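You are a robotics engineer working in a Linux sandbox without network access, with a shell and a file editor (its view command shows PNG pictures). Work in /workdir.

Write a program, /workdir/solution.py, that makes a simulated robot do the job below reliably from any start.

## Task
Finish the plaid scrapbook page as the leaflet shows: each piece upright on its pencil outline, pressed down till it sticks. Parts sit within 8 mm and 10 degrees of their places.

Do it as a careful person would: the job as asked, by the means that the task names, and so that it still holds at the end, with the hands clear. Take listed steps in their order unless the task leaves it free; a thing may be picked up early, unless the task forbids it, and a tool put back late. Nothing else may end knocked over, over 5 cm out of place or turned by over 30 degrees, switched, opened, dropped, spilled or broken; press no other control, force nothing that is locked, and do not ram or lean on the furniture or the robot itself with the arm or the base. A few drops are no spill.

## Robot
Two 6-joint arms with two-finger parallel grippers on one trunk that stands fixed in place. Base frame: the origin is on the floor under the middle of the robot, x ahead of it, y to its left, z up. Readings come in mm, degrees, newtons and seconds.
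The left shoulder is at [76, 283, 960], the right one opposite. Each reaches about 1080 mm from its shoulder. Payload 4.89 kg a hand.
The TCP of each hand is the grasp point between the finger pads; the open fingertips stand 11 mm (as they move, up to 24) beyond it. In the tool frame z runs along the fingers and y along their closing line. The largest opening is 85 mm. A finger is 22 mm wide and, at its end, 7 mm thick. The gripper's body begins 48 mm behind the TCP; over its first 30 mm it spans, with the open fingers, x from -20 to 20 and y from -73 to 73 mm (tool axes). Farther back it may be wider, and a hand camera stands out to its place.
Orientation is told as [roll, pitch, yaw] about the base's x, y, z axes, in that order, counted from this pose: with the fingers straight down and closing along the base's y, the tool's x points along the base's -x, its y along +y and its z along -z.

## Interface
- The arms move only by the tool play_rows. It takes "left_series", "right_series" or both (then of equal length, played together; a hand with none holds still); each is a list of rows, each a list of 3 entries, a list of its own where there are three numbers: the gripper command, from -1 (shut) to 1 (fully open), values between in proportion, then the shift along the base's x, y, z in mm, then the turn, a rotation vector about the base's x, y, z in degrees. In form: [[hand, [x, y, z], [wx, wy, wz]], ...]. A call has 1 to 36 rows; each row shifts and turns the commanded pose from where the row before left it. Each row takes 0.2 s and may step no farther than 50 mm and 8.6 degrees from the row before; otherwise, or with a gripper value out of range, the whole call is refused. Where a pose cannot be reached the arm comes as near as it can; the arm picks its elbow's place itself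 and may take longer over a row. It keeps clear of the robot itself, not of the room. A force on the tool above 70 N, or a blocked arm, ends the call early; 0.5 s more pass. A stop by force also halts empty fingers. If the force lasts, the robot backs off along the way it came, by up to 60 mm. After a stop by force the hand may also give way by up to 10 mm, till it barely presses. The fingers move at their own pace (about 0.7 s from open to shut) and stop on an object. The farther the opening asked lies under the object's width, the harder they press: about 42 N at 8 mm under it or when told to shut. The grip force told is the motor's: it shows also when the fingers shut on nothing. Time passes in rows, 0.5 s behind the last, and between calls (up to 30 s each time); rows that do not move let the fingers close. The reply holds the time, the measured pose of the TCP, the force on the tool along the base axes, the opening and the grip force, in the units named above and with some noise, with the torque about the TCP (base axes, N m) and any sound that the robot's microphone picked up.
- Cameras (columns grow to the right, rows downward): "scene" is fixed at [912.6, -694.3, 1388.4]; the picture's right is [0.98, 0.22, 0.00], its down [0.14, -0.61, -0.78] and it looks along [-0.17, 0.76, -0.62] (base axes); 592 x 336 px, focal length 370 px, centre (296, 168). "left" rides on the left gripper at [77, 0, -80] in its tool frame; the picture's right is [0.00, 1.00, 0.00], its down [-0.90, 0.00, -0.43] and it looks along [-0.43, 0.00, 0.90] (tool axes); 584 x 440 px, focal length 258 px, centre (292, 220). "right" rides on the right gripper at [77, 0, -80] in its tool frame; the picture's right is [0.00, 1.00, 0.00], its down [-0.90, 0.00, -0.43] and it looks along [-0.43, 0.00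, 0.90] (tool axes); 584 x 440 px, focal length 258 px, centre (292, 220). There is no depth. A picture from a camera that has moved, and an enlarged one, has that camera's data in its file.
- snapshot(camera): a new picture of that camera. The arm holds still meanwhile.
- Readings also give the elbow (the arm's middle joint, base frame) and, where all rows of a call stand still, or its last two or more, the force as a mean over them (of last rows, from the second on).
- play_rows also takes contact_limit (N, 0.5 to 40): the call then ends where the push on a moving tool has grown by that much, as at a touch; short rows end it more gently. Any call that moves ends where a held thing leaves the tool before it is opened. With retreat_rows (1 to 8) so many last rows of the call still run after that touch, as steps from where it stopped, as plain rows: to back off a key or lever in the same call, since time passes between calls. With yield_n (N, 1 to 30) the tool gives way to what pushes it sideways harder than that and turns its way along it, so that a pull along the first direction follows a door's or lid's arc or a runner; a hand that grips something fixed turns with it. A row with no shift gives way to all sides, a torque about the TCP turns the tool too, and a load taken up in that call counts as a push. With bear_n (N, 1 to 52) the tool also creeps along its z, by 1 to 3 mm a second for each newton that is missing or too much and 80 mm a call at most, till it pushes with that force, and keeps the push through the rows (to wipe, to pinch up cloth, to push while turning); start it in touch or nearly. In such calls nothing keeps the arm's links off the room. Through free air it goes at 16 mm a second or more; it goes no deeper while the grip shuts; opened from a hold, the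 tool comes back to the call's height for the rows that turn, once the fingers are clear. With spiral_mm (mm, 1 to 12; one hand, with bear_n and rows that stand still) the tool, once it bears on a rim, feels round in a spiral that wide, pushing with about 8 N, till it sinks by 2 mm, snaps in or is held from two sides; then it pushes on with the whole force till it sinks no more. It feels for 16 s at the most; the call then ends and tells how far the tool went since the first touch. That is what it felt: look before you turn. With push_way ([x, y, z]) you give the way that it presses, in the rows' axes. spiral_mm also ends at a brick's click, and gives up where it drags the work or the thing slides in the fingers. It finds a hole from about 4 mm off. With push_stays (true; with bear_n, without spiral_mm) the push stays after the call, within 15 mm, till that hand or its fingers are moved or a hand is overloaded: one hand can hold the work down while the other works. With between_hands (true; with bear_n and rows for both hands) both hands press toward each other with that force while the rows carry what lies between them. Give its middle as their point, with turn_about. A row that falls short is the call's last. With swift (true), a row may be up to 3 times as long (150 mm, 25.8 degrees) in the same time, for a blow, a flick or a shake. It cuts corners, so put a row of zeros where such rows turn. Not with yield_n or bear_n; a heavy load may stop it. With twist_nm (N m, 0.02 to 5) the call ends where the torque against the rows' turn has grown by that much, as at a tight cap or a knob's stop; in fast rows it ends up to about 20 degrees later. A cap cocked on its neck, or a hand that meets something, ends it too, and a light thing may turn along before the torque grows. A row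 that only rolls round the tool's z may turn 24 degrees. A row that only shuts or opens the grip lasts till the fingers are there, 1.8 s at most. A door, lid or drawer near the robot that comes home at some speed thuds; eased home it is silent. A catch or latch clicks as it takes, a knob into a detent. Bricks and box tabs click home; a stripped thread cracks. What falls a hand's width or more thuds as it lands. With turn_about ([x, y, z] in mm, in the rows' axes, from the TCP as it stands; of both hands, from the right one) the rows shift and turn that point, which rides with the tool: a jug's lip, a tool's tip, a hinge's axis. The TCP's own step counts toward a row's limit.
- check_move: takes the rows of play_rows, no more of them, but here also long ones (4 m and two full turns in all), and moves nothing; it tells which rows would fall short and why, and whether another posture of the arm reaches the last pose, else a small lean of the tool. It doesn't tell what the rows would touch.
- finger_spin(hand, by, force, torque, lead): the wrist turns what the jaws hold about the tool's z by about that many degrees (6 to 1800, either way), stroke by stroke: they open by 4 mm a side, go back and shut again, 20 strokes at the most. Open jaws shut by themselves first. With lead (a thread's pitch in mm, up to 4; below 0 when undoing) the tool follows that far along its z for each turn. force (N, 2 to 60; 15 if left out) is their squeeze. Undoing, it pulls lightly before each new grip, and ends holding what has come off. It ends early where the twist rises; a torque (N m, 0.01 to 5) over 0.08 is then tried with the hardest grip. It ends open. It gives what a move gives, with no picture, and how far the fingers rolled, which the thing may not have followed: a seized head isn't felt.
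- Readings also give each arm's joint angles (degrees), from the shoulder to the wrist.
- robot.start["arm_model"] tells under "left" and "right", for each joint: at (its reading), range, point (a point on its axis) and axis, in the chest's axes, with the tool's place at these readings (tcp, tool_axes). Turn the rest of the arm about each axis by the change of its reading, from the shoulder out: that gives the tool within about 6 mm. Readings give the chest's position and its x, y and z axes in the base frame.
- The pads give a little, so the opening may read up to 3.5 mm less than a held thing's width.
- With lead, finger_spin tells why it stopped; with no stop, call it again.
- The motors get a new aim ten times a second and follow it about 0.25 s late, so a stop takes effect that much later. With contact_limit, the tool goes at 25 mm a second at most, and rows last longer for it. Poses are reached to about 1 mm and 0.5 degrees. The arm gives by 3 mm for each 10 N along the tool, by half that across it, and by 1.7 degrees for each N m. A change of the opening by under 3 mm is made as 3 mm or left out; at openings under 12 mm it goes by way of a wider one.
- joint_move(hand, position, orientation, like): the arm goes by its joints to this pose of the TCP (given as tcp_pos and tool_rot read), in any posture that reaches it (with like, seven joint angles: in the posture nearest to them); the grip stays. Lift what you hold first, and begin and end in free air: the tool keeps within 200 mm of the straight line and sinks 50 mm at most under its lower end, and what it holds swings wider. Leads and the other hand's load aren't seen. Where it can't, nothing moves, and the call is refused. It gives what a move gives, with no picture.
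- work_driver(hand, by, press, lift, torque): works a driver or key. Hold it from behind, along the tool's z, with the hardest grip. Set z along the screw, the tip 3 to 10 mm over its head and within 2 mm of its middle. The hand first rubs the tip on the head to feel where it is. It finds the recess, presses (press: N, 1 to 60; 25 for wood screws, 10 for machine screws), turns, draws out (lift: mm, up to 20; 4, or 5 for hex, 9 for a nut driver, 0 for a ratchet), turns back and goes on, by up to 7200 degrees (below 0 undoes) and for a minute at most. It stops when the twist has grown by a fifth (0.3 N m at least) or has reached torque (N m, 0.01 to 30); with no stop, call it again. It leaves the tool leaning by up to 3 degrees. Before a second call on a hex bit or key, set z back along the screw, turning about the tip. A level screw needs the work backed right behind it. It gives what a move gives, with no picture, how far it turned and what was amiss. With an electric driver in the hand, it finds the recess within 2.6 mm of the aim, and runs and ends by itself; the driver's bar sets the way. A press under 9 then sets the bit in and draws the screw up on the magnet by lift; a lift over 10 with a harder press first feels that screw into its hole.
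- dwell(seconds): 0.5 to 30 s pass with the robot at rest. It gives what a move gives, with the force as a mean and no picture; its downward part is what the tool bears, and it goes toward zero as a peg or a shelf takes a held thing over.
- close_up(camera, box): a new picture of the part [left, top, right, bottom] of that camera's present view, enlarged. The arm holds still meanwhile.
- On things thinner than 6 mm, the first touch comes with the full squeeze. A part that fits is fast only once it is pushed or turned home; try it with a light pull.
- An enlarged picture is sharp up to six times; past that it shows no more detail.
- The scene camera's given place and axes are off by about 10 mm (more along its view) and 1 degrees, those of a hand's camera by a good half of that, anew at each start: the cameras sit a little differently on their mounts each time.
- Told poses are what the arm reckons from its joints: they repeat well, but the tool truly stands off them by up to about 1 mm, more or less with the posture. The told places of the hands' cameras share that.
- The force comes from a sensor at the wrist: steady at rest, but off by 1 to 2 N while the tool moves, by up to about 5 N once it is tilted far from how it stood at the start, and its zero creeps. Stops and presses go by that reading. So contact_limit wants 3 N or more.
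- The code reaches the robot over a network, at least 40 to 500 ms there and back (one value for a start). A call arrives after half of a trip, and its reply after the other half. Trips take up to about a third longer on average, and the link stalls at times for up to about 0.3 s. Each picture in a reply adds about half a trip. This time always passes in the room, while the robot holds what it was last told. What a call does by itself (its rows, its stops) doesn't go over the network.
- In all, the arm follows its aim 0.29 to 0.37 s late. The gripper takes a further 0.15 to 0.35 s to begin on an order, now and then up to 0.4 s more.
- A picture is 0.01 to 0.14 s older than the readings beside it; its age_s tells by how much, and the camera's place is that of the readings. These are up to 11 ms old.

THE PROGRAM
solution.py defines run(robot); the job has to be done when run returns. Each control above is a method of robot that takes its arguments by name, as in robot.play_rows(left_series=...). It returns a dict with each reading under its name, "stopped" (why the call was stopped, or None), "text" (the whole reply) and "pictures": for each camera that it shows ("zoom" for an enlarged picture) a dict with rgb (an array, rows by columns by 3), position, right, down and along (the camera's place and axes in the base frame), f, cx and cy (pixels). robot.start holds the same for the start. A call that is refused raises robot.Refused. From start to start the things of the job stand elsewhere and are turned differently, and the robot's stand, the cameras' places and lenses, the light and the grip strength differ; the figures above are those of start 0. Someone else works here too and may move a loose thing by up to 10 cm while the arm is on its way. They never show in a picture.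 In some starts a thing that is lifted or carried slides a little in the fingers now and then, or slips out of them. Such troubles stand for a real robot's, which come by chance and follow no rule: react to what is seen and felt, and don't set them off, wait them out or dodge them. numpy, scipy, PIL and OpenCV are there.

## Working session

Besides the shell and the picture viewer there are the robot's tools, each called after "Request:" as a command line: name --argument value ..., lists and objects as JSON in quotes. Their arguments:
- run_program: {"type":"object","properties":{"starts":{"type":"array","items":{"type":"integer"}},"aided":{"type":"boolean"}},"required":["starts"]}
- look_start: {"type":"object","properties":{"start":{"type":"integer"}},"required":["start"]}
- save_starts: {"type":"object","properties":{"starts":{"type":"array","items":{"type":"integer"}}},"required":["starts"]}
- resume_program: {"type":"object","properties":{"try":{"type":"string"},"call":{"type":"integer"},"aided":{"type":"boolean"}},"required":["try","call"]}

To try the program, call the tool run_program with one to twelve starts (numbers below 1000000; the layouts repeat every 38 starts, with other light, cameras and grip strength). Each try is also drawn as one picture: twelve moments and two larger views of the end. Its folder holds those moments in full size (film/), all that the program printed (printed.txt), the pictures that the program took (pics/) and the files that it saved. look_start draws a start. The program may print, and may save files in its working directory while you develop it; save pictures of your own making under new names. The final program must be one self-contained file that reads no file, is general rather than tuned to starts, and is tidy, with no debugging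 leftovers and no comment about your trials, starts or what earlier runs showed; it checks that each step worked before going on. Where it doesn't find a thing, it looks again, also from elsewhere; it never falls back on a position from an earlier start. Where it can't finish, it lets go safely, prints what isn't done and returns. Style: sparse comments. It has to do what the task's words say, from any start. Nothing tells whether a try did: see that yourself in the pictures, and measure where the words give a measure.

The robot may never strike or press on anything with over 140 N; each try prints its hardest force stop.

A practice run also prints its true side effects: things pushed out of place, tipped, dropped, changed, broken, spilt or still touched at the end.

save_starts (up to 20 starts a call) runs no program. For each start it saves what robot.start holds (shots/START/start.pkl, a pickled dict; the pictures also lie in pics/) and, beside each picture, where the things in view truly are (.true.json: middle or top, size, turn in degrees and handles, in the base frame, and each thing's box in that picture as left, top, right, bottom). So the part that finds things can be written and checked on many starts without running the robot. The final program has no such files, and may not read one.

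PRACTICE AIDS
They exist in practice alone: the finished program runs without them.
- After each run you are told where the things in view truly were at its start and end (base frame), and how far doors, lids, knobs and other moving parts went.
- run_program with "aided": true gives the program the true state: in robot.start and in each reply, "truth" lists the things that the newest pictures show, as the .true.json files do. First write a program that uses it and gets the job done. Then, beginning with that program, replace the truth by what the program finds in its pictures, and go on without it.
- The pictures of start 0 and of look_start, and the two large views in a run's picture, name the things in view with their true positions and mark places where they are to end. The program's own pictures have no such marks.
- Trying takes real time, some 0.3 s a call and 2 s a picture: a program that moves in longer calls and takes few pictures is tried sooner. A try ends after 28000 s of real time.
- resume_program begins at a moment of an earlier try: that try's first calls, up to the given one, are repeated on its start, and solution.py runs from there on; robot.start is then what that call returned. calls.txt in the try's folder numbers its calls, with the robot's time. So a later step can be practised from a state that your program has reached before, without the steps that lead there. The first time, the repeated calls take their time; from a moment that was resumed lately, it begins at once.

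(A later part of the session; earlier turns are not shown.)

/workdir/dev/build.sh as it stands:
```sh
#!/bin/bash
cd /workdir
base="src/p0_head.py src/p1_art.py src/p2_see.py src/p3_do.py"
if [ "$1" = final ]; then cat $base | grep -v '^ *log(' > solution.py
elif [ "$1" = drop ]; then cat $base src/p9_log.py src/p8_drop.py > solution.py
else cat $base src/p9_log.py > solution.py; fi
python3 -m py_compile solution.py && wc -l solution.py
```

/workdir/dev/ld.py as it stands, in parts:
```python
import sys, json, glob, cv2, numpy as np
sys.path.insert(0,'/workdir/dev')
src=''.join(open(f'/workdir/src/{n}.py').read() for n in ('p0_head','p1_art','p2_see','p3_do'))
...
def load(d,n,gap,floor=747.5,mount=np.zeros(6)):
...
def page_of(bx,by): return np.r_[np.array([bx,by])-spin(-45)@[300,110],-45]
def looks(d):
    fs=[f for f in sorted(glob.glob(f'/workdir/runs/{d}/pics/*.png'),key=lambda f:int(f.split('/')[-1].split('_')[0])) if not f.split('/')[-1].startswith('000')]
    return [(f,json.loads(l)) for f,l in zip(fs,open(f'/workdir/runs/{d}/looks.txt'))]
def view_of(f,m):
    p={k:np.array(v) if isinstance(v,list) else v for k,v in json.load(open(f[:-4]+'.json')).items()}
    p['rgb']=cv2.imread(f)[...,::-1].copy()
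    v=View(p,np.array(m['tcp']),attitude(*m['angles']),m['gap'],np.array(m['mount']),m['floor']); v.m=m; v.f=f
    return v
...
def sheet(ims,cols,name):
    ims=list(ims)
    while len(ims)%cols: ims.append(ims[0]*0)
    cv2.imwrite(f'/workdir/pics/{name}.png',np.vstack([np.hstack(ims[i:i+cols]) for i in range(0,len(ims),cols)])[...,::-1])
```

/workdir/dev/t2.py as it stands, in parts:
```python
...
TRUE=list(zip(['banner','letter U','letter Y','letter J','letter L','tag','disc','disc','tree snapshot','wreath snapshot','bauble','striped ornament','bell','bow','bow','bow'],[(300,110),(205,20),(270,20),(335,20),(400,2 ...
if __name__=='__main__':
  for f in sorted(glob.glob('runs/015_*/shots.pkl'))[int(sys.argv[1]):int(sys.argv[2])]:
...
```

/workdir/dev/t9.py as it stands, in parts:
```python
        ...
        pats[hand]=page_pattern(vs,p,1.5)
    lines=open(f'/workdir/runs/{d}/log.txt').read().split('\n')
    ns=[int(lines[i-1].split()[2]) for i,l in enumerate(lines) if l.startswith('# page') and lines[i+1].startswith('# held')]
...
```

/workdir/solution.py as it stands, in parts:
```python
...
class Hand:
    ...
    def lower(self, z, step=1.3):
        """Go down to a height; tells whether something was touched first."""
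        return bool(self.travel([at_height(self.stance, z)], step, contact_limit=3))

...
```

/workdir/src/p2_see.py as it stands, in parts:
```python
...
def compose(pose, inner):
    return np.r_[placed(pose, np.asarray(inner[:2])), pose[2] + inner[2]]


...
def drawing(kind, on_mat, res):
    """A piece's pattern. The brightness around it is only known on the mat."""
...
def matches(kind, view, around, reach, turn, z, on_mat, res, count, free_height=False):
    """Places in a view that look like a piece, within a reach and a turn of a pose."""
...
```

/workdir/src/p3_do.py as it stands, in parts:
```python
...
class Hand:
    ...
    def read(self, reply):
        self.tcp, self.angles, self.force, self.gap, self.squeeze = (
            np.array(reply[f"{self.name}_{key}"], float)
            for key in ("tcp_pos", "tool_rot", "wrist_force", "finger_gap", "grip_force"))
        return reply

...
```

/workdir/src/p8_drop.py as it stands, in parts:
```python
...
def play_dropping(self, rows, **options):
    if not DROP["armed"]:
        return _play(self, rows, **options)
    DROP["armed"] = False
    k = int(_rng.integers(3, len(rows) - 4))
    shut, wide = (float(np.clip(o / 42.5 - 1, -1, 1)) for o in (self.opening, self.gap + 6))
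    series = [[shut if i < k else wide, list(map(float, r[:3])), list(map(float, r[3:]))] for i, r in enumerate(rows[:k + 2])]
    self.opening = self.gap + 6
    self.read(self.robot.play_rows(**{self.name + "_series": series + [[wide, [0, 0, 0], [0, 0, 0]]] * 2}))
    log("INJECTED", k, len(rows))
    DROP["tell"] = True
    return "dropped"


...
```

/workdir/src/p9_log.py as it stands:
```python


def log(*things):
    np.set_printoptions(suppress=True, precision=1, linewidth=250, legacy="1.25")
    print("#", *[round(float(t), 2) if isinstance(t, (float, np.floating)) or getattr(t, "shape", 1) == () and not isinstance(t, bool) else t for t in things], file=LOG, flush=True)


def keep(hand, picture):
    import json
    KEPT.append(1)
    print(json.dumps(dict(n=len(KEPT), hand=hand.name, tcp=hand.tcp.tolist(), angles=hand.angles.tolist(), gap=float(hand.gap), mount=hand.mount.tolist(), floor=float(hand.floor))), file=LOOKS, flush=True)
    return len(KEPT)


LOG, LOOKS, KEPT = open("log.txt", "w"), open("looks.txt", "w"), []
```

Request:
run_program --starts '[4,15,21,22,23,25]' --aided true

```text
start 4: the program ran to its end; ended at 5996 s after 1759 calls; force stops 0; side effects: lay tag is still touched; picture: runs/031_start4/film.png
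truly, at the start (base frame, mm): chipboard bauble middle [566.0, 290.0, 755.0], turned -45.0 degrees; striped ornament middle [492.0, 216.0, 755.0], turned -45.0 degrees; chipboard bell middle [417.0, 141.0, 755.0], turned -45.0 degrees; chipboard bow middle [611.0, 237.0, 755.0], turned -45.0 degrees; chipboard bow middle [541.0, 166.0, 755.0], turned -45.0 degrees; chipboard bow middle [470.0, 95.0, 755.0], turned -45.0 degrees; matted snapshot middle [474.0, 339.0, 755.0], turned -45.0 degrees; matted snapshot middle [371.0, 237.0, 755.0], turned -45.0 degrees; title banner middle [972.0, -110.0, 755.0], turned -45.0 degrees; letter j tile middle [933.0, -198.0, 755.0], turned -45.0 degrees; letter u tile middle [841.0, -106.0, 755.0], turned -45.0 degrees; letter l tile middle [979.0, -244.0, 755.0], turned -45.0 degrees; letter y tile middle [887.0, -152.0, 755.0], turned -45.0 degrees; date tag middle [788.0, -202.0, 755.0], turned -45.0 degrees; snowflake disc middle [856.0, -269.0, 755.0], turned -45.0 degrees; snowflake disc middle [904.0, -317.0, 755.0], turned -45.0 degrees
truly, at the end (base frame, mm): chipboard bauble middle [707.0, 14.0, 750.0], turned -45.0 degrees; striped ornament middle [697.0, -64.0, 750.0], turned -46.0 degrees; chipboard bell middle [772.0, -57.0, 750.0], turned -45.0 degrees; chipboard bow middle [807.0, -25.0, 750.0], turned -46.0 degrees; chipboard bow middle [734.0, -30.0, 750.0], turned -44.0 degrees; chipboard bow middle [744.0, 49.0, 750.0], turned -44.0 degrees; matted snapshot middle [668.0, 166.0, 750.0], turned -40.0 degrees; matted snapshot middle [394.0, 228.0, 754.0], turned -46.0 degrees; title banner middle [637.0, 84.0, 751.0], turned -45.0 degrees; letter j tile middle [566.0, 89.0, 750.0], turned -45.0 degrees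; letter u tile middle [594.0, 65.0, 750.0], turned -46.0 degrees; letter l tile middle [619.0, 37.0, 750.0], turned -45.0 degrees; letter y tile middle [644.0, 11.0, 750.0], turned -46.0 degrees; date tag middle [407.0, -308.0, 1084.0], turned -134.0 degrees; snowflake disc middle [396.0, -310.0, 1089.0], turned -135.0 degrees; snowflake disc middle [612.0, -66.0, 750.0], turned -45.0 degrees
wreath snapshot: it slipped out of the fingers
wreath snapshot: a finger met something
wreath snapshot: a finger met something
wreath snapshot: a finger met something
wreath snapshot: a finger met something
wreath snapshot: a finger met something
bell: it slipped out of the fingers
striped ornament: it slipped out of the fingers
bow: it slipped out of the fingers
bow: it slipped out of the fingers
letter L: it slipped out of the fingers
letter Y: it slipped out of the fingers
letter U: it wasn't found within reach
letter U: it slipped out of the fingers
disc: it slipped out of the fingers
disc: it isn't where it should be
disc: a finger met something
disc: it isn't where it should be
disc: a finger met something
disc: it isn't where it should be
disc: a finger met something
tag: it wasn't found within reach
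tag: it wasn't found within reach
tag: it wasn't found within reach
tag: it wasn't found within reach
tag: it wasn't found within reach
tag: it wasn't found within reach
wreath snapshot: a finger met something
wreath snapshot: a finger met something
wreath snapshot: a finger met something
wreath snapshot: a finger met something
wreath snapshot: a finger met something
wreath snapshot: a finger met something
disc: a finger met something
disc: a finger met something
disc: a finger met something
disc: a finger met something
disc: a finger met something
disc: a finger met something
tag: it wasn't found within reach
tag: it wasn't found within reach
tag: it wasn't found within reach
tag: it wasn't found within reach
tag: it wasn't found within reach
tag: it wasn't found within reach
wreath snapshot: a finger met something
wreath snapshot: a finger met something
wreath snapshot: a finger met something
wreath snapshot: a finger met something
wreath snapshot: a finger met something
wreath snapshot: a finger met something
disc: a finger met something
disc: a finger met something
disc: it wasn't found within reach
disc: it wasn't found within reach
disc: it wasn't found within reach
disc: it wasn't found within reach
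tag: it wasn't found within reach
tag: it wasn't found within reach
tag: it wasn't found within reach
tag: it wasn't found within reach
tag: it wasn't found within reach
tag: it wasn't found within reach
Not done: wreath snapshot, disc, tag

start 15: the program ran to its end; ended at 8856 s after 2518 calls; force stops 0; side effects: none; picture: runs/031_start15/film.png
truly, at the start (base frame, mm): chipboard bauble middle [566.0, 219.0, 755.0], turned -45.0 degrees; striped ornament middle [492.0, 145.0, 755.0], turned -45.0 degrees; chipboard bell middle [417.0, 71.0, 755.0], turned -45.0 degrees; chipboard bow middle [611.0, 166.0, 755.0], turned -45.0 degrees; chipboard bow middle [541.0, 95.0, 755.0], turned -45.0 degrees; chipboard bow middle [470.0, 25.0, 755.0], turned -45.0 degrees; matted snapshot middle [474.0, 269.0, 755.0], turned -45.0 degrees; matted snapshot middle [371.0, 166.0, 755.0], turned -45.0 degrees; title banner middle [972.0, -180.0, 755.0], turned -45.0 degrees; letter j tile middle [933.0, -269.0, 755.0], turned -45.0 degrees; letter u tile middle [841.0, -177.0, 755.0], turned -45.0 degrees; letter l tile middle [979.0, -315.0, 755.0], turned -45.0 degrees; letter y tile middle [887.0, -223.0, 755.0], turned -45.0 degrees; date tag middle [788.0, -272.0, 755.0], turned -45.0 degrees; snowflake disc middle [856.0, -339.0, 755.0], turned -45.0 degrees; snowflake disc middle [904.0, -388.0, 755.0], turned -45.0 degrees
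truly, at the end (base frame, mm): chipboard bauble middle [719.0, -56.0, 750.0], turned -45.0 degrees; striped ornament middle [709.0, -137.0, 750.0], turned -44.0 degrees; chipboard bell middle [785.0, -128.0, 750.0], turned -44.0 degrees; chipboard bow middle [720.0, 26.0, 756.0], turned -44.0 degrees; chipboard bow middle [727.0, 20.0, 772.0], turned 50.0 degrees; chipboard bow middle [726.0, 19.0, 767.0], turned 50.0 degrees; matted snapshot middle [762.0, 23.0, 757.0], turned 55.0 degrees; matted snapshot middle [722.0, 39.0, 750.0], turned -49.0 degrees; title banner middle [647.0, 13.0, 750.0], turned -44.0 degrees; letter j tile middle [577.0, 17.0, 750.0], turned -45.0 degrees; letter u tile middle [603.0, -8.0, 751.0], turned -45.0 degrees; letter l tile middle [630.0, -36.0, 750.0], turned -45.0 degrees; letter y tile middle [655.0, -61.0, 750.0], turned -44.0 degrees; date tag middle [560.0, -62.0, 750.0], turned -41.0 degrees; snowflake disc middle [625.0, -137.0, 751.0], turned -44.0 degrees; snowflake disc middle [699.0, -207.0, 750.0], turned -48.0 degrees
 where it was sent
bow: the right hand didn't get where it was sent
bow: it couldn't be lined up
bow: a finger met something
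bow: the right hand didn't get where it was sent
bow: a finger met something
bow: a finger met something
bow: a finger met something
letter L: it slipped out of the fingers
letter U: it slipped out of the fingers
disc: it slipped out of the fingers
disc: it isn't where it should be
tree snapshot: it wasn't found within reach
tree snapshot: it wasn't found within reach
tree snapshot: it wasn't found within reach
tree snapshot: it wasn't found within reach
tree snapshot: it wasn't found within reach
tree snapshot: it wasn't found within reach
bauble: a finger met something
bauble: it wasn't pressed flat
bauble: it wasn't pressed flat
looking at the page: the page's edges are not where they seemed to be
bauble: it wasn't pressed flat
bauble: it wasn't pressed flat
looking at the page: the page's edges are not where they seemed to be
bauble: it wasn't pressed flat
bow: it isn't where it should be
bow: it isn't where it should be
bow: it isn't where it should be
bow: it isn't where it should be
bow: it isn't where it should be
bow: it isn't where it should be
bow: it isn't where it should be
bow: it isn't where it should be
bow: it isn't where it should be
bow: it isn't where it should be
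bow: it isn't where it should be
bow: it isn't where it should be
bow: a finger met something
bow: a finger met something
bow: a finger met something
bow: the hand didn't get over it
bow: the hand didn't get over it
bow: the hand didn't get over it
tree snapshot: it wasn't found within reach
tree snapshot: it wasn't found within reach
tree snapshot: it wasn't found within reach
tree snapshot: it wasn't found within reach
tree snapshot: it wasn't found within reach
tree snapshot: it wasn't found within reach
bauble: a finger met something
bow: a finger met something
bow: it isn't where it should be
bow: it isn't where it should be
bow: it isn't where it should be
bow: it isn't where it should be
bow: it isn't where it should be
bow: the hand didn't get over it
bow: the hand didn't get over it
bow: the hand didn't get over it
bow: the hand didn't get over it
bow: the hand didn't get over it
bow: the hand didn't get over it
bow: the hand didn't get over it
bow: the hand didn't get over it
bow: the hand didn't get over it
bow: the hand didn't get over it
bow: the hand didn't get over it
bow: the hand didn't get over it
Not done: tree snapshot, bow, bow, bow

start 21: the program ran to its end; ended at 12660 s after 2552 calls; force stops 0; side effects: none; picture: runs/031_start21/film.png
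truly, at the start (base frame, mm): chipboard bauble middle [566.0, 290.0, 755.0], turned -45.0 degrees; striped ornament middle [492.0, 216.0, 755.0], turned -45.0 degrees; chipboard bell middle [417.0, 141.0, 755.0], turned -45.0 degrees; chipboard bow middle [611.0, 237.0, 755.0], turned -45.0 degrees; chipboard bow middle [541.0, 166.0, 755.0], turned -45.0 degrees; chipboard bow middle [470.0, 95.0, 755.0], turned -45.0 degrees; matted snapshot middle [474.0, 339.0, 755.0], turned -45.0 degrees; matted snapshot middle [371.0, 237.0, 755.0], turned -45.0 degrees; title banner middle [972.0, -110.0, 755.0], turned -45.0 degrees; letter j tile middle [933.0, -198.0, 755.0], turned -45.0 degrees; letter u tile middle [841.0, -106.0, 755.0], turned -45.0 degrees; letter l tile middle [979.0, -244.0, 755.0], turned -45.0 degrees; letter y tile middle [887.0, -152.0, 755.0], turned -45.0 degrees; date tag middle [788.0, -202.0, 755.0], turned -45.0 degrees; snowflake disc middle [856.0, -269.0, 755.0], turned -45.0 degrees; snowflake disc middle [904.0, -317.0, 755.0], turned -45.0 degrees
truly, at the end (base frame, mm): chipboard bauble middle [566.0, 290.0, 755.0], turned -45.0 degrees; striped ornament middle [698.0, -66.0, 751.0], turned -45.0 degrees; chipboard bell middle [773.0, -57.0, 751.0], turned -45.0 degrees; chipboard bow middle [802.0, -22.0, 750.0], turned -45.0 degrees; chipboard bow middle [735.0, -25.0, 750.0], turned -46.0 degrees; chipboard bow middle [743.0, 50.0, 750.0], turned -45.0 degrees; matted snapshot middle [541.0, 318.0, 756.0], turned -30.0 degrees; matted snapshot middle [716.0, 115.0, 750.0], turned -50.0 degrees; title banner middle [709.0, 41.0, 750.0], turned -46.0 degrees; letter j tile middle [566.0, 91.0, 751.0], turned -45.0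 degrees; letter u tile middle [591.0, 66.0, 750.0], turned -45.0 degrees; letter l tile middle [619.0, 38.0, 750.0], turned -45.0 degrees; letter y tile middle [645.0, 13.0, 750.0], turned -45.0 degrees; date tag middle [789.0, -201.0, 755.0], turned -45.0 degrees; snowflake disc middle [613.0, -65.0, 750.0], turned -45.0 degrees; snowflake disc middle [772.0, -209.0, 760.0], turned -47.0 degrees
fingers
letter U: it slipped out of the fingers
disc: it slipped out of the fingers
disc: a finger met something
disc: a finger met something
disc: a finger met something
disc: a finger met something
disc: a finger met something
tag: it wasn't found within reach
tag: it wasn't found within reach
tag: it wasn't found within reach
tag: it wasn't found within reach
tag: it wasn't found within reach
tag: it wasn't found within reach
tree snapshot: a finger met something
tree snapshot: a finger met something
tree snapshot: a finger met something
tree snapshot: a finger met something
tree snapshot: a finger met something
tree snapshot: a finger met something
bauble: it isn't where it should be
bauble: it isn't where it should be
bauble: it isn't where it should be
bauble: it isn't where it should be
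bauble: it isn't where it should be
bauble: it isn't where it should be
banner: a finger met something
banner: a finger met something
banner: a finger met something
banner: a finger met something
banner: a finger met something
banner: a finger met something
disc: a finger met something
disc: a finger met something
disc: a finger met something
disc: a finger met something
disc: a finger met something
disc: a finger met something
tag: it wasn't found within reach
tag: it wasn't found within reach
tag: it wasn't found within reach
tag: it wasn't found within reach
tag: it wasn't found within reach
tag: it wasn't found within reach
tree snapshot: a finger met something
tree snapshot: a finger met something
tree snapshot: a finger met something
tree snapshot: a finger met something
tree snapshot: a finger met something
tree snapshot: a finger met something
bauble: it isn't where it should be
bauble: it isn't where it should be
bauble: it isn't where it should be
bauble: it isn't where it should be
bauble: it isn't where it should be
bauble: it isn't where it should be
banner: a finger met something
banner: a finger met something
banner: a finger met something
banner: a finger met something
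banner: a finger met something
banner: a finger met something
disc: a finger met something
disc: a finger met something
disc: a finger met something
disc: a finger met something
disc: a finger met something
disc: a finger met something
tag: it wasn't found within reach
tag: it wasn't found within reach
tag: it wasn't found within reach
tag: it wasn't found within reach
tag: it wasn't found within reach
tag: it wasn't found within reach
Not done: tree snapshot, bauble, banner, disc, tag

start 22: the program ran to its end; ended at 486 s after 168 calls; force stops 0; side effects: none; picture: runs/031_start22/film.png
truly, at the start (base frame, mm): chipboard bauble middle [601.0, 254.0, 755.0], turned -45.0 degrees; striped ornament middle [527.0, 180.0, 755.0], turned -45.0 degrees; chipboard bell middle [453.0, 106.0, 755.0], turned -45.0 degrees; chipboard bow middle [647.0, 201.0, 755.0], turned -45.0 degrees; chipboard bow middle [576.0, 131.0, 755.0], turned -45.0 degrees; chipboard bow middle [505.0, 60.0, 755.0], turned -45.0 degrees; matted snapshot middle [509.0, 304.0, 755.0], turned -45.0 degrees; matted snapshot middle [407.0, 202.0, 755.0], turned -45.0 degrees; title banner middle [1008.0, -145.0, 755.0], turned -45.0 degrees; letter j tile middle [969.0, -233.0, 755.0], turned -45.0 degrees; letter u tile middle [877.0, -141.0, 755.0], turned -45.0 degrees; letter l tile middle [1015.0, -279.0, 755.0], turned -45.0 degrees; letter y tile middle [923.0, -187.0, 755.0], turned -45.0 degrees; date tag middle [824.0, -237.0, 755.0], turned -45.0 degrees; snowflake disc middle [891.0, -304.0, 755.0], turned -45.0 degrees; snowflake disc middle [939.0, -352.0, 755.0], turned -45.0 degrees
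truly, at the end (base frame, mm): chipboard bauble middle [601.0, 254.0, 755.0], turned -44.0 degrees; striped ornament middle [527.0, 180.0, 755.0], turned -45.0 degrees; chipboard bell middle [713.0, -40.0, 754.0], turned -41.0 degrees; chipboard bow middle [647.0, 201.0, 755.0], turned -45.0 degrees; chipboard bow middle [576.0, 131.0, 755.0], turned -45.0 degrees; chipboard bow middle [505.0, 60.0, 755.0], turned -45.0 degrees; matted snapshot middle [806.0, 92.0, 752.0], turned -47.0 degrees; matted snapshot middle [845.0, 34.0, 755.0], turned -56.0 degrees; title banner middle [1008.0, -145.0, 755.0], turned -45.0 degrees; letter j tile middle [969.0, -233.0, 755.0], turned -45.0 degrees; letter l tile middle [1015.0, -279.0, 755.0], turned -45.0 degrees; letter y tile middle [923.0, -187.0, 755.0], turned -45.0 degrees; date tag middle [824.0, -237.0, 755.0], turned -45.0 degrees; snowflake disc middle [891.0, -304.0, 755.0], turned -45.0 degrees; snowflake disc middle [939.0, -352.0, 755.0], turned -45.0 degrees
tree snapshot: it slipped out of the fingers
tree snapshot: it lies off its outline
wreath snapshot: it slipped out of the fingers
bell: it slipped out of the fingers
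bell: the right hand didn't get where it was sent
looking at the page: the page's edges are not where they seemed to be
looking at the page: the page's edges are not where they seemed to be
stopping: the page wasn't found
Not done: bell, striped ornament, bauble, bow, bow, bow, banner, letter Y, letter L, letter U, letter J, disc, disc, tag

start 23: the program ran to its end; ended at 1689 s after 742 calls; force stops 0; side effects: none; picture: runs/031_start23/film.png
truly, at the start (base frame, mm): chipboard bauble middle [601.0, 184.0, 755.0], turned -45.0 degrees; striped ornament middle [527.0, 109.0, 755.0], turned -45.0 degrees; chipboard bell middle [453.0, 35.0, 755.0], turned -45.0 degrees; chipboard bow middle [647.0, 131.0, 755.0], turned -45.0 degrees; chipboard bow middle [576.0, 60.0, 755.0], turned -45.0 degrees; chipboard bow middle [505.0, -11.0, 755.0], turned -45.0 degrees; matted snapshot middle [509.0, 233.0, 755.0], turned -45.0 degrees; matted snapshot middle [407.0, 131.0, 755.0], turned -45.0 degrees; title banner middle [1008.0, -216.0, 755.0], turned -45.0 degrees; letter j tile middle [969.0, -304.0, 755.0], turned -45.0 degrees; letter u tile middle [877.0, -212.0, 755.0], turned -45.0 degrees; letter l tile middle [1015.0, -350.0, 755.0], turned -45.0 degrees; letter y tile middle [923.0, -258.0, 755.0], turned -45.0 degrees; date tag middle [824.0, -308.0, 755.0], turned -45.0 degrees; snowflake disc middle [891.0, -375.0, 755.0], turned -45.0 degrees; snowflake disc middle [939.0, -423.0, 755.0], turned -45.0 degrees
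truly, at the end (base frame, mm): chipboard bauble middle [747.0, -91.0, 750.0], turned -45.0 degrees; striped ornament middle [737.0, -172.0, 750.0], turned -45.0 degrees; chipboard bell middle [813.0, -164.0, 750.0], turned -46.0 degrees; chipboard bow middle [773.0, -136.0, 750.0], turned -46.0 degrees; chipboard bow middle [846.0, -131.0, 751.0], turned -45.0 degrees; chipboard bow middle [782.0, -55.0, 750.0], turned -44.0 degrees; matted snapshot middle [707.0, 60.0, 750.0], turned -40.0 degrees; matted snapshot middle [751.0, 5.0, 750.0], turned -49.0 degrees; title banner middle [677.0, -22.0, 750.0], turned -45.0 degrees; letter j tile middle [606.0, -17.0, 750.0], turned -45.0 degrees; letter u tile middle [630.0, -40.0, 750.0], turned -45.0 degrees; letter l tile middle [658.0, -70.0, 751.0], turned -45.0 degrees; letter y tile middle [683.0, -93.0, 750.0], turned -44.0 degrees; date tag middle [588.0, -95.0, 750.0], turned -42.0 degrees; snowflake disc middle [730.0, -246.0, 750.0], turned -44.0 degrees; snowflake disc middle [652.0, -172.0, 750.0], turned -45.0 degrees
bell: it slipped out of the fingers
bow: it slipped out of the fingers
bow: it slipped out of the fingers
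bow: it slipped out of the fingers
banner: it slipped out of the fingers
letter L: it slipped out of the fingers
letter Y: it slipped out of the fingers
letter U: it slipped out of the fingers
letter U: a finger met something
letter U: a finger met something
letter U: a finger met something
letter U: it isn't where it should be
letter U: a finger met something
disc: it slipped out of the fingers
disc: it slipped out of the fingers
letter U: a finger met something
letter U: a finger met something
letter U: a finger met something
letter U: a finger met something
letter U: it isn't where it should be
letter U: a finger met something
letter U: a finger met something
letter U: a finger met something
letter U: a finger met something
letter U: a finger met something
All pieces are pressed down on their outlines.

start 25: the program ran to its end; ended at 7519 s after 2042 calls; force stops 0; side effects: none; picture: runs/031_start25/film.png
truly, at the start (base frame, mm): chipboard bauble middle [566.0, 290.0, 755.0], turned -45.0 degrees; striped ornament middle [492.0, 216.0, 755.0], turned -45.0 degrees; chipboard bell middle [417.0, 141.0, 755.0], turned -45.0 degrees; chipboard bow middle [611.0, 237.0, 755.0], turned -45.0 degrees; chipboard bow middle [541.0, 166.0, 755.0], turned -45.0 degrees; chipboard bow middle [470.0, 95.0, 755.0], turned -45.0 degrees; matted snapshot middle [474.0, 339.0, 755.0], turned -45.0 degrees; matted snapshot middle [371.0, 237.0, 755.0], turned -45.0 degrees; title banner middle [972.0, -110.0, 755.0], turned -45.0 degrees; letter j tile middle [933.0, -198.0, 755.0], turned -45.0 degrees; letter u tile middle [841.0, -106.0, 755.0], turned -45.0 degrees; letter l tile middle [979.0, -244.0, 755.0], turned -45.0 degrees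; letter y tile middle [887.0, -152.0, 755.0], turned -45.0 degrees; date tag middle [788.0, -202.0, 755.0], turned -45.0 degrees; snowflake disc middle [856.0, -269.0, 755.0], turned -45.0 degrees; snowflake disc middle [904.0, -317.0, 755.0], turned -45.0 degrees
truly, at the end (base frame, mm): chipboard bauble middle [706.0, 17.0, 751.0], turned -45.0 degrees; striped ornament middle [699.0, -63.0, 750.0], turned -45.0 degrees; chipboard bell middle [774.0, -54.0, 750.0], turned -45.0 degrees; chipboard bow middle [744.0, 54.0, 751.0], turned -44.0 degrees; chipboard bow middle [735.0, -26.0, 751.0], turned -45.0 degrees; chipboard bow middle [807.0, -20.0, 750.0], turned -45.0 degrees; matted snapshot middle [669.0, 171.0, 750.0], turned -42.0 degrees; matted snapshot middle [712.0, 115.0, 751.0], turned -49.0 degrees; title banner middle [641.0, 89.0, 750.0], turned -46.0 degrees; letter j tile middle [647.0, 27.0, 760.0], turned -49.0 degrees; letter u tile middle [665.0, 37.0, 754.0], turned -51.0 degrees; letter l tile middle [619.0, 40.0, 751.0], turned -45.0 degrees; letter y tile middle [643.0, 19.0, 754.0], turned -50.0 degrees; date tag middle [550.0, 13.0, 750.0], turned -42.0 degrees; snowflake disc middle [614.0, -62.0, 750.0], turned -45.0 degrees; snowflake disc middle [690.0, -137.0, 750.0], turned -44.0 degrees
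he fingers
bauble: it slipped out of the fingers
bow: it slipped out of the fingers
bow: it slipped out of the fingers
bow: it wasn't found within reach
bow: it wasn't found within reach
bow: it wasn't found within reach
bow: it wasn't found within reach
bow: it wasn't found within reach
letter L: it slipped out of the fingers
letter L: it lies off its outline
letter Y: it slipped out of the fingers
letter Y: it wasn't pressed flat
letter Y: it wasn't pressed flat
letter U: a finger met something
letter U: a finger met something
letter U: a finger met something
letter U: a finger met something
letter U: a finger met something
letter U: a finger met something
letter J: it slipped out of the fingers
letter J: a finger met something
letter J: a finger met something
letter J: a finger met something
letter J: a finger met something
letter J: a finger met something
tag: it slipped out of the fingers
bauble: it wasn't found within reach
bauble: it wasn't found within reach
bauble: it wasn't found within reach
bauble: it wasn't found within reach
bauble: it wasn't found within reach
bauble: it wasn't found within reach
letter Y: it wasn't found within reach
letter Y: it wasn't found within reach
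letter Y: it wasn't found within reach
letter Y: it wasn't found within reach
letter Y: it wasn't found within reach
letter Y: it wasn't found within reach
letter U: it wasn't found within reach
letter U: it wasn't found within reach
letter U: it wasn't found within reach
letter U: it wasn't found within reach
letter U: it wasn't found within reach
letter U: it wasn't found within reach
letter J: a finger met something
letter J: a finger met something
letter J: a finger met something
letter J: a finger met something
letter J: a finger met something
letter J: a finger met something
letter Y: it wasn't found within reach
letter Y: it wasn't found within reach
letter Y: it wasn't found within reach
letter Y: it wasn't found within reach
letter Y: it wasn't found within reach
letter Y: it wasn't found within reach
letter U: it wasn't found within reach
letter U: it wasn't found within reach
letter U: it wasn't found within reach
letter U: it wasn't found within reach
letter U: it wasn't found within reach
letter U: it wasn't found within reach
letter J: a finger met something
letter J: a finger met something
letter J: a finger met something
letter J: a finger met something
letter J: a finger met something
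letter J: a finger met something
Not done: letter Y, letter U, letter J
```

```bash
cd /workdir; ls runs/031_start4 | head -30; cat > dev/drops.py <<'E'
import sys,pickle,re,os
sys.path.insert(0,'/workdir/dev')
from ld import *
def events(d):
    L=open(f'/workdir/runs/{d}/log.txt').read().split('\n')
    out=[]
    for i,l in enumerate(L):
        if 'INJECTED' in l:
            kind=re.match(r'# TROUBLE (.*) it slipped',L[i+1]); kind=kind.group(1) if kind else '?'
            n=next(int(x.split()[-1]) for x in L[i:] if x.startswith('# look'))
            rest=[]
            for x in L[i+2:]:
                if 'INJECTED' in x: break
                if x.startswith('# press'): rest.append('P')
                if x.startswith('# TROUBLE'): rest.append(x[10:].replace(kind,'')[:14])
                if len(rest)>5 or rest[-1:]==['P']: break
            out.append((kind,n,l.split()[2:],rest))
    return out
if __name__=='__main__':
  for d in sorted(glob.glob(f'/workdir/runs/{sys.argv[1]}_*')):
    d=d.split('/')[-1]; print(d)
    for kind,n,k,rest in events(d): print('  ',kind,n,k,rest)
E
python3 dev/drops.py 031; python3 -c "
import pickle,glob
f=sorted(glob.glob('runs/031_start4/truth_*.pkl'))[0]
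print(pickle.load(open(f,'rb'))[:2])"
```

```text
calls.txt
film
film.png
log.txt
looks.txt
pics
printed.txt
solution.py
truth_107.pkl
truth_117.pkl
truth_22.pkl
truth_46.pkl
truth_53.pkl
truth_63.pkl
truth_70.pkl
truth_83.pkl
truth_90.pkl
031_start15
   tree snapshot 19 ['11', '17'] ['P']
   wreath snapshot 26 ['5', '21'] ['P']
   bauble 39 ['8', '19'] ['P']
   bow 65 ['9', '16'] ['P']
   bow 91 ['4', '11'] [' the right han', ' the left hand', 'P']
   letter L 209 ['10', '23'] ['P']
   letter U 225 ['6', '18'] ['P']
   disc 244 ['5', '18'] [" it isn't wher", 'P']
031_start21
   tree snapshot 19 ['5', '16'] [' a finger met ', ' a finger met ', ' a finger met ', ' a finger met ', ' a finger met ']
   wreath snapshot 68 ['11', '21'] ['P']
   bow 123 ['4', '16'] ['P']
   bow 132 ['13', '18'] ['P']
   banner 146 ['13', '21'] [' a finger met ', ' a finger met ', ' a finger met ', ' a finger met ', ' a finger met ']
   letter L 182 ['12', '23'] ['P']
   letter Y 191 ['7', '17'] ['P']
   letter U 200 ['6', '19'] ['P']
   disc 215 ['9', '18'] [' a finger met ', ' a finger met ', ' a finger met ', ' a finger met ', ' a finger met ', "tag it wasn't "]
031_start22
   tree snapshot 19 ['8', '17'] ['P']
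   wreath snapshot 36 ['13', '21'] ['P']
   bell 43 ['13', '22'] [' the right han']
031_start23
   bell 25 ['14', '22'] ['P']
   bow 38 ['4', '15'] ['P']
   bow 45 ['12', '18'] ['P']
   bow 52 ['3', '12'] ['P']
   banner 59 ['3', '20'] ['P']
   letter L 66 ['5', '24'] ['P']
   letter Y 76 ['5', '18'] ['P']
   letter U 83 ['11', '19'] [' a finger met ', ' a finger met ', ' a finger met ', " it isn't wher", ' a finger met ']
   disc 119 ['4', '19'] ['P']
   disc 132 ['7', '14'] ['P']
031_start25
   tree snapshot 19 ['10', '17'] ['P']
   striped ornament 38 ['3', '20'] ['P']
   bauble 45 ['12', '19'] ['P']
   bow 55 ['10', '18'] ['P']
   bow 62 ['12', '20'] [" it wasn't fou", " it wasn't fou", " it wasn't fou", " it wasn't fou", " it wasn't fou", 'P']
   letter L 120 ['12', '24'] ['P']
   letter Y 137 ['5', '17'] ['P']
   letter J 233 ['16', '24'] [' a finger met ', ' a finger met ', ' a finger met ', ' a finger met ', ' a finger met ', 'P']
   tag 299 ['13', '19'] ['P']
031_start4
   wreath snapshot 22 ['4', '21'] [' a finger met ', ' a finger met ', ' a finger met ', ' a finger met ', ' a finger met ']
   bell 46 ['4', '22'] ['P']
   striped ornament 53 ['4', '20'] ['P']
   bow 63 ['6', '16'] ['P']
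   bow 70 ['11', '18'] ['P']
   letter L 83 ['13', '24'] ['P']
   letter Y 90 ['6', '18'] ['P']
   letter U 107 ['9', '19'] ['P']
   disc 117 ['6', '19'] ['P']
[{'name': 'chipboard bauble', 'centre': [707.0, 15.0, 750.0], 'size': [42.0, 66.0, 5.0], 'yaw': -45.0, 'tilt': 0, 'foot_top_z': [748.0, 753.0]}, {'name': 'striped ornament', 'centre': [696.0, -63.0, 750.0], 'size': [42.0, 66.0, 5.0], 'yaw': -45.0, 'tilt': 0, 'foot_top_z': [748.0, 753.0]}]
```

```bash
cd /workdir; ls -la --time-style=full-iso runs/031_*/printed.txt runs/031_*/solution.py | cut -c30-; dev/build.sh final
```

```text
9 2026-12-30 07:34:26.011440985 +0000 runs/031_start15/printed.txt
8 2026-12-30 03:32:47.526467178 +0000 runs/031_start15/solution.py
3 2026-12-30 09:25:37.484062641 +0000 runs/031_start21/printed.txt
8 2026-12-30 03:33:00.743197472 +0000 runs/031_start21/solution.py
0 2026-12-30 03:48:36.402869485 +0000 runs/031_start22/printed.txt
8 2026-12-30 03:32:59.931728371 +0000 runs/031_start22/solution.py
3 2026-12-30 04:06:42.830915309 +0000 runs/031_start23/printed.txt
8 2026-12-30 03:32:47.933380409 +0000 runs/031_start23/solution.py
2 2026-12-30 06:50:55.391330873 +0000 runs/031_start25/printed.txt
8 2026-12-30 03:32:47.905938270 +0000 runs/031_start25/solution.py
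6 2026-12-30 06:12:44.423234244 +0000 runs/031_start4/printed.txt
8 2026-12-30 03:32:47.773155545 +0000 runs/031_start4/solution.py
942 solution.py
```

Request:
run_program --starts '[26,28]'

```text
start 26: the program ran to its end; ended at 568 s after 304 calls; force stops 0; side effects: none; picture: runs/032_start26/film.png
truly, at the start (base frame, mm): chipboard bauble middle [566.0, 219.0, 755.0], turned -45.0 degrees; striped ornament middle [492.0, 145.0, 755.0], turned -45.0 degrees; chipboard bell middle [417.0, 71.0, 755.0], turned -45.0 degrees; chipboard bow middle [611.0, 166.0, 755.0], turned -45.0 degrees; chipboard bow middle [541.0, 95.0, 755.0], turned -45.0 degrees; chipboard bow middle [470.0, 25.0, 755.0], turned -45.0 degrees; matted snapshot middle [474.0, 269.0, 755.0], turned -45.0 degrees; matted snapshot middle [371.0, 166.0, 755.0], turned -45.0 degrees; title banner middle [972.0, -180.0, 755.0], turned -45.0 degrees; letter j tile middle [933.0, -269.0, 755.0], turned -45.0 degrees; letter u tile middle [841.0, -177.0, 755.0], turned -45.0 degrees; letter l tile middle [979.0, -315.0, 755.0], turned -45.0 degrees; letter y tile middle [887.0, -223.0, 755.0], turned -45.0 degrees; date tag middle [788.0, -272.0, 755.0], turned -45.0 degrees; snowflake disc middle [856.0, -339.0, 755.0], turned -45.0 degrees; snowflake disc middle [904.0, -388.0, 755.0], turned -45.0 degrees
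truly, at the end (base frame, mm): chipboard bauble middle [708.0, -56.0, 750.0], turned -44.0 degrees; striped ornament middle [700.0, -136.0, 750.0], turned -45.0 degrees; chipboard bell middle [775.0, -127.0, 750.0], turned -45.0 degrees; chipboard bow middle [745.0, -20.0, 751.0], turned -46.0 degrees; chipboard bow middle [737.0, -99.0, 750.0], turned -45.0 degrees; chipboard bow middle [809.0, -95.0, 750.0], turned -44.0 degrees; matted snapshot middle [670.0, 96.0, 750.0], turned -40.0 degrees; matted snapshot middle [714.0, 40.0, 750.0], turned -49.0 degrees; title banner middle [639.0, 14.0, 750.0], turned -45.0 degrees; letter j tile middle [568.0, 19.0, 750.0], turned -45.0 degrees; letter u tile middle [594.0, -7.0, 750.0], turned -45.0 degrees; letter l tile middle [620.0, -33.0, 750.0], turned -46.0 degrees; letter y tile middle [648.0, -59.0, 750.0], turned -44.0 degrees; date tag middle [551.0, -59.0, 750.0], turned -42.0 degrees; snowflake disc middle [615.0, -136.0, 751.0], turned -45.0 degrees; snowflake disc middle [690.0, -211.0, 750.0], turned -45.0 degrees
All pieces are pressed down on their outlines.

start 28: the program ran to its end; ended at 550 s after 304 calls; force stops 0; side effects: none; picture: runs/032_start28/film.png
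truly, at the start (base frame, mm): chipboard bauble middle [566.0, 219.0, 755.0], turned -45.0 degrees; striped ornament middle [492.0, 145.0, 755.0], turned -45.0 degrees; chipboard bell middle [417.0, 71.0, 755.0], turned -45.0 degrees; chipboard bow middle [611.0, 166.0, 755.0], turned -45.0 degrees; chipboard bow middle [541.0, 95.0, 755.0], turned -45.0 degrees; chipboard bow middle [470.0, 25.0, 755.0], turned -45.0 degrees; matted snapshot middle [474.0, 269.0, 755.0], turned -45.0 degrees; matted snapshot middle [371.0, 166.0, 755.0], turned -45.0 degrees; title banner middle [972.0, -180.0, 755.0], turned -45.0 degrees; letter j tile middle [933.0, -269.0, 755.0], turned -45.0 degrees; letter u tile middle [841.0, -177.0, 755.0], turned -45.0 degrees; letter l tile middle [979.0, -315.0, 755.0], turned -45.0 degrees; letter y tile middle [887.0, -223.0, 755.0], turned -45.0 degrees; date tag middle [788.0, -272.0, 755.0], turned -45.0 degrees; snowflake disc middle [856.0, -339.0, 755.0], turned -45.0 degrees; snowflake disc middle [904.0, -388.0, 755.0], turned -45.0 degrees
truly, at the end (base frame, mm): chipboard bauble middle [710.0, -56.0, 750.0], turned -45.0 degrees; striped ornament middle [699.0, -136.0, 751.0], turned -45.0 degrees; chipboard bell middle [775.0, -129.0, 750.0], turned -45.0 degrees; chipboard bow middle [745.0, -21.0, 750.0], turned -45.0 degrees; chipboard bow middle [737.0, -100.0, 750.0], turned -45.0 degrees; chipboard bow middle [809.0, -95.0, 751.0], turned -44.0 degrees; matted snapshot middle [670.0, 95.0, 750.0], turned -40.0 degrees; matted snapshot middle [715.0, 41.0, 750.0], turned -49.0 degrees; title banner middle [639.0, 14.0, 750.0], turned -45.0 degrees; letter j tile middle [569.0, 19.0, 751.0], turned -45.0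 degrees; letter u tile middle [594.0, -7.0, 750.0], turned -45.0 degrees; letter l tile middle [621.0, -33.0, 750.0], turned -45.0 degrees; letter y tile middle [647.0, -59.0, 751.0], turned -45.0 degrees; date tag middle [551.0, -60.0, 750.0], turned -42.0 degrees; snowflake disc middle [615.0, -136.0, 751.0], turned -45.0 degrees; snowflake disc middle [690.0, -212.0, 750.0], turned -45.0 degrees
All pieces are pressed down on their outlines.
```

```bash
nproc
```

```text
2
```

```bash
cd /workdir; cp solution.py dev/sol_v4.py; cat > dev/dropview.py <<'E'
import sys,pickle
sys.path.insert(0,'/workdir/dev')
from drops import *
NAMES={'tree snapshot':'matted','wreath snapshot':'matted','bell':'bell','striped ornament':'striped','bauble':'bauble','bow':'bow','banner':'banner','disc':'disc','tag':'tag',**{'letter '+c:'letter '+c.lower() for c in 'JULY'}}
for d in sorted(glob.glob(f'/workdir/runs/{sys.argv[1]}_*')):
    d=d.split('/')[-1]; print(d); L=looks(d)
    log_lines=open(f'/workdir/runs/{d}/log.txt').read().split('\n')
    for kind,n,k,rest in events(d):
        T=pickle.load(open(f'/workdir/runs/{d}/truth_{n}.pkl','rb'))
        c=[t for t in T if NAMES[kind] in t['name']]
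        print('  ',kind,n,[(t['centre'],t['tilt'],t['foot_top_z']) for t in c if t['foot_top_z']!=[753,758] and (t['tilt'] or t['foot_top_z']!=[748,753] or len(c)==1)],len(rest))
E
python3 dev/dropview.py 031
```

```text
031_start15
   tree snapshot 19 [] 1
   wreath snapshot 26 [([417.0, 150.0, 748.0], 0, [746.0, 751.0])] 1
   bauble 39 [] 1
   bow 65 [] 1
   bow 91 [] 3
   letter L 209 [([804.0, -173.0, 748.0], 0, [746.0, 751.0])] 1
   letter U 225 [] 1
   disc 244 [([622.0, -134.0, 751.0], 0, [748.0, 753.0])] 2
031_start21
   tree snapshot 19 [([532.0, 286.0, 757.0], 18, [746.0, 768.0])] 5
   wreath snapshot 68 [([541.0, 318.0, 756.0], 16, [746.0, 767.0]), ([579.0, 158.0, 756.0], 11, [748.0, 764.0])] 1
   bow 123 [([626.0, 218.0, 752.0], 12, [746.0, 759.0])] 1
   bow 132 [([626.0, 218.0, 752.0], 12, [746.0, 759.0])] 1
   banner 146 [([708.0, 41.0, 753.0], 11, [748.0, 758.0])] 5
   letter L 182 [] 1
   letter Y 191 [] 1
   letter U 200 [([789.0, -71.0, 754.0], 12, [748.0, 760.0])] 1
   disc 215 [([771.0, -209.0, 760.0], 0, [758.0, 763.0])] 6
031_start22
   tree snapshot 19 [([600.0, 222.0, 757.0], 17, [746.0, 768.0])] 1
   wreath snapshot 36 [([647.0, 113.0, 755.0], 6, [748.0, 761.0])] 1
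   bell 43 [([713.0, -42.0, 750.0], 0, [748.0, 753.0])] 1
031_start23
   bell 25 [([720.0, -115.0, 750.0], 0, [748.0, 753.0])] 1
   bow 38 [([673.0, 104.0, 750.0], 4, [746.0, 753.0])] 1
   bow 45 [([673.0, 105.0, 750.0], 4, [746.0, 753.0])] 1
   bow 52 [] 1
   banner 59 [] 1
   letter L 66 [([991.0, -329.0, 748.0], 0, [746.0, 751.0])] 1
   letter Y 76 [([888.0, -235.0, 756.0], 31, [746.0, 765.0])] 1
   letter U 83 [([703.0, -92.0, 755.0], 19, [748.0, 762.0])] 5
   disc 119 [([847.0, -338.0, 760.0], 0, [758.0, 763.0])] 1
   disc 132 [([781.0, -288.0, 757.0], 31, [742.0, 771.0])] 1
031_start25
   tree snapshot 19 [([617.0, 211.0, 757.0], 14, [748.0, 767.0])] 1
   striped ornament 38 [] 1
   bauble 45 [([690.0, 42.0, 753.0], 8, [746.0, 760.0])] 1
   bow 55 [] 1
   bow 62 [] 6
   letter L 120 [([777.0, -85.0, 754.0], 22, [746.0, 762.0])] 1
   letter Y 137 [([827.0, -122.0, 756.0], 23, [746.0, 765.0])] 1
   letter J 233 [([648.0, 26.0, 760.0], 10, [755.0, 766.0])] 6
   tag 299 [([581.0, -17.0, 753.0], 3, [748.0, 758.0])] 1
031_start4
   wreath snapshot 22 [([393.0, 229.0, 754.0], 11, [746.0, 762.0])] 5
   bell 46 [([434.0, 130.0, 753.0], 13, [746.0, 760.0])] 1
   striped ornament 53 [([508.0, 194.0, 752.0], 11, [746.0, 759.0])] 1
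   bow 63 [] 1
   bow 70 [] 1
   letter L 83 [] 1
   letter Y 90 [([827.0, -120.0, 756.0], 24, [746.0, 766.0])] 1
   letter U 107 [([702.0, -14.0, 754.0], 10, [748.0, 760.0])] 1
   disc 117 [([789.0, -213.0, 760.0], 0, [758.0, 763.0])] 1
```

```bash
cd /workdir; grep -A14 'INJECTED 13 22' runs/031_start22/log.txt | cut -c1-170; echo; sed -n '/INJECTED 11 17/,/INJECTED 5 21/p' runs/031_start15/log.txt | cut -c1-150 | head -30; grep -n -m12 'MISS' runs/031_start15/log.txt | cut -c1-200; python3 - <<'E'
import sys
sys.path.insert(0,'/workdir/dev')
from ld import *
L=looks('031_start22')
sheet([cv2.resize(view_of(*L[i]).picture['rgb'],None,fx=.6,fy=.6,interpolation=cv2.INTER_AREA) for i in range(42,min(48,len(L)))],3,'z')
E
```

```text
# INJECTED 13 22
# TROUBLE bell it slipped out of the fingers
# look 43
# look 44
# look 45
# survey striped ornament 0.90 [-270   -1    0]; bauble 0.90 [-270  104    1]; bow 0.88 [-200   -1    0]; bow 0.88 [-200 -102    0]; letter J 0.87 [335  20   0]; bow 0.86
# look 46
# bell right (0, 0, 90, 58) 180 0 seen 0.94 [ 18.3 -26.2   4.3] 4.93
# grip 58.0 18.5 depth 3.86 [ 0.2 -0.3  0. ]
# look 47
# page 0.33 [-10.7   6.3  -5.3]
# look 48
# again 0.91 [-101.9  -26.8    4.4]
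# MISS [ 1.1  0.5  4.9  0.  -0.4] (49.435817486582664, 58.4600076885669) (50.35854208621902, 58.38593915979415)
# MISS [ 1.2  0.3  4.4 -0.1 -0.3] (49.26820820972762, 58.52235454549251) (50.35854208621902, 58.38593915979415)

# INJECTED 11 17
# TROUBLE tree snapshot it slipped out of the fingers
# look 19
# look 20
# look 21
# survey striped ornament 0.92 [-270    0    0]; bauble 0.91 [-270  105    0]; letter J 0.91 [335  21   0]; bow 0.89 [-200    0    0]; disc 0.88 [398 
# look 22
# tree snapshot right (0, -12, 0, 57) 0 0 seen 0.85 [-143.3   87.     3.3] 4.82
# grip 56.9 18.9 depth 3.67 [ 0.3 -0.5  0.3]
# look 23
# page 0.94 [-0.4 -0.1  0.1]
# held 0.83 [ 0.1  0.4 -0.5]
# down 1.63 [ 1.1 -1.4 -0.3] False
# look 24
# page 0.95 [ 0.  -0.2 -0. ]
# lying 0.85 [-0.5  0.1  0.2] 4.62
# press [-5.1 -4.7 24.4] 4.72
# look 25
# wreath snapshot left (0, 10, 0, 57) 0 0 seen 0.87 [-370.1  -69.2   -0.1] 9.79
# grip 57.1 19.1 depth 4.29 [0.  0.4 0.4]
# INJECTED 5 21
220:# MISS [ 0.8 -0.3  4.1  0.4 -0.1] (172.08443997756603, -28.77832867356636) (172.66574621577763, -28.332529987936628)
221:# MISS [ 0.9 -0.2  4.  -0.  -0.1] (171.96055987940167, -28.372707772106132) (172.66574621577763, -28.332529987936628)
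222:# MISS [-2.   0.5 -5.5 -0.3 -0.1] (133.87054513529847, -24.85358715463762) (131.48820358851071, -25.22559378777107)
223:# MISS [-0.4 -0.2 -5.5  0.2  0.3] (131.1213953702112, -25.38926945870476) (131.48820358851071, -25.22559378777107)
235:# MISS [ 0.4 -0.3  3.7 -0.  -0.2] (69.8307542102807, 16.051046240747887) (69.82919218574307, 16.023420188566135)
236:# MISS [ 0.5 -0.1  3.5 -0.  -0.4] (70.76358836539043, 16.08174613423781) (69.82919218574307, 16.023420188566135)
237:# MISS [-0.9  1.1  4.5  0.   0.7] (104.39835174942539, 20.363871705872473) (106.42273166463508, 20.39159538434892)
238:# MISS [-0.6  1.1  4.2 -0.1  0.2] (106.33568287141384, 20.525094670664785) (106.42273166463508, 20.39159538434892)
271:# MISS [ 0.1  0.4  5.6 -0.1 -0.1] (70.42373584250902, 15.860934298467793) (70.27056484623222, 15.747841262075097)
273:# MISS [ -1.4   0.1 -11.2   0.    0.4] (67.45036685943717, 15.784395451774234) (66.6636035436203, 15.855130412152686)
277:# MISS [ 0.7 -0.2  7.6  0.   0.1] (67.41665950362335, 15.87129434574514) (69.19248554524722, 15.871099730229064)
278:# MISS [ 0.8 -0.3  7.3  0.   0. ] (67.74126226300132, 15.876406098194968) (69.19248554524722, 15.871099730229064)
```

View /workdir/pics/z.png

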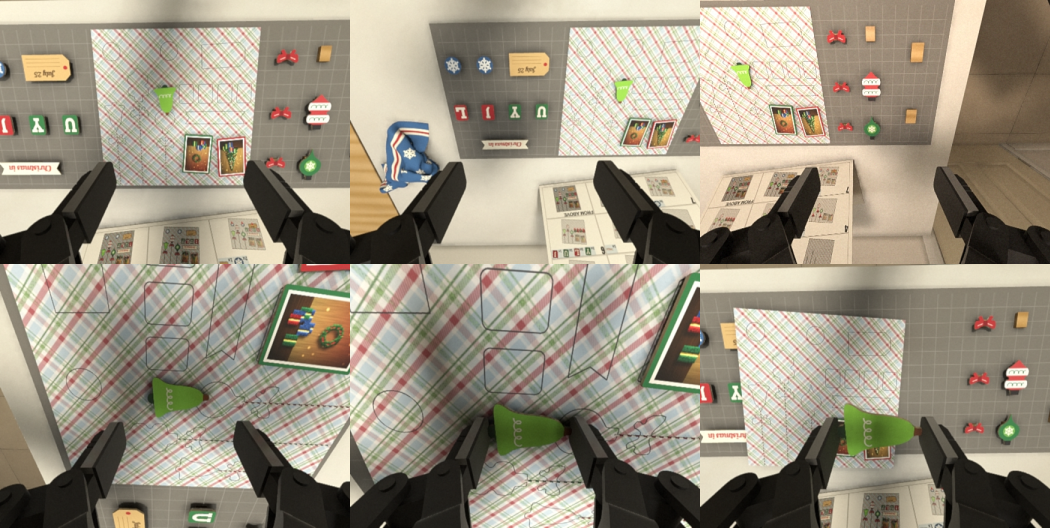

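```bash
cd /workdir; sed -n '208,226p' runs/031_start15/log.txt | cut -c1-130; grep -n -A12 'INJECTED 6 19' runs/031_start4/log.txt | cut -c1-200 | tail -9; grep -c . runs/031_start15/log.txt; python3 - <<'E'
import sys,time
sys.path.insert(0,'/workdir/dev')
from ld import *
L=looks('031_start15')
sheet([cv2.resize(view_of(*L[i]).picture['rgb'],None,fx=.6,fy=.6,interpolation=cv2.INTER_AREA) for i in range(89,95+3)],3,'z')
v=view_of(*L[91]); pg=page_of(972,-180)
for kind in ('bow','tag','tree snapshot','banner'):
    t=time.time(); drawing(kind,True,1); t1=time.time(); m=matches(kind,v,compose(pg,[-280,0,0]),(280,240),180,8,True,2.5,5); print(kind,round(t1-t,2),round(time.time()-t1,2))
E
```

```text
# INJECTED 4 11
# TROUBLE bow it slipped out of the fingers
# look 91
# look 92
# look 93
# survey letter J 0.91 [330  15   0]; bow 0.90 [-205   -5    0]; disc 0.88 [393 -91   0]; disc 0.87 [325 -91   0]; letter L 0.85 [
# look 94
# bow right (0, 3, 0, 38) 0 0 seen 0.86 [27.3 52.9  0.8] 9.96
# grip 37.6 18.9 depth 3.77 [ 0.6 -0.2  0.8]
# look 95
# page 0.65 [-0.4 -0.2 -0. ]
# held 0.85 [1.1 0.1 1.3]
# MISS [ 0.8 -0.3  4.1  0.4 -0.1] (172.08443997756603, -28.77832867356636) (172.66574621577763, -28.332529987936628)
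# MISS [ 0.9 -0.2  4.  -0.  -0.1] (171.96055987940167, -28.372707772106132) (172.66574621577763, -28.332529987936628)
# MISS [-2.   0.5 -5.5 -0.3 -0.1] (133.87054513529847, -24.85358715463762) (131.48820358851071, -25.22559378777107)
# MISS [-0.4 -0.2 -5.5  0.2  0.3] (131.1213953702112, -25.38926945870476) (131.48820358851071, -25.22559378777107)
# TROUBLE bow the right hand didn't get where it was sent
# look 96
# look 97
286-# look 119
287-# survey disc 0.91 [396 -85   0]; disc 0.87 [240 -93   3]; wreath snapshot 0.85 [-349  -62    0]
288-# survey disc 0.92 [396 -85   0]; disc 0.90 [240 -93   3]; wreath snapshot 0.86 [-349  -62    0]
289-# look 120
290-# look 121
291-# survey disc 0.92 [396 -85   0]; disc 0.91 [245 -94   2]; wreath snapshot 0.86 [-349  -62    0]
292-# survey disc 0.93 [245 -94   3]; disc 0.92 [396 -85   0]; wreath snapshot 0.86 [-349  -62    0]
293-# look 122
294-# look 123
1962
bow 0.01 0.48
tag 0.01 1.08
tree snapshot 0.01 1.1
banner 0.01 1.32
```

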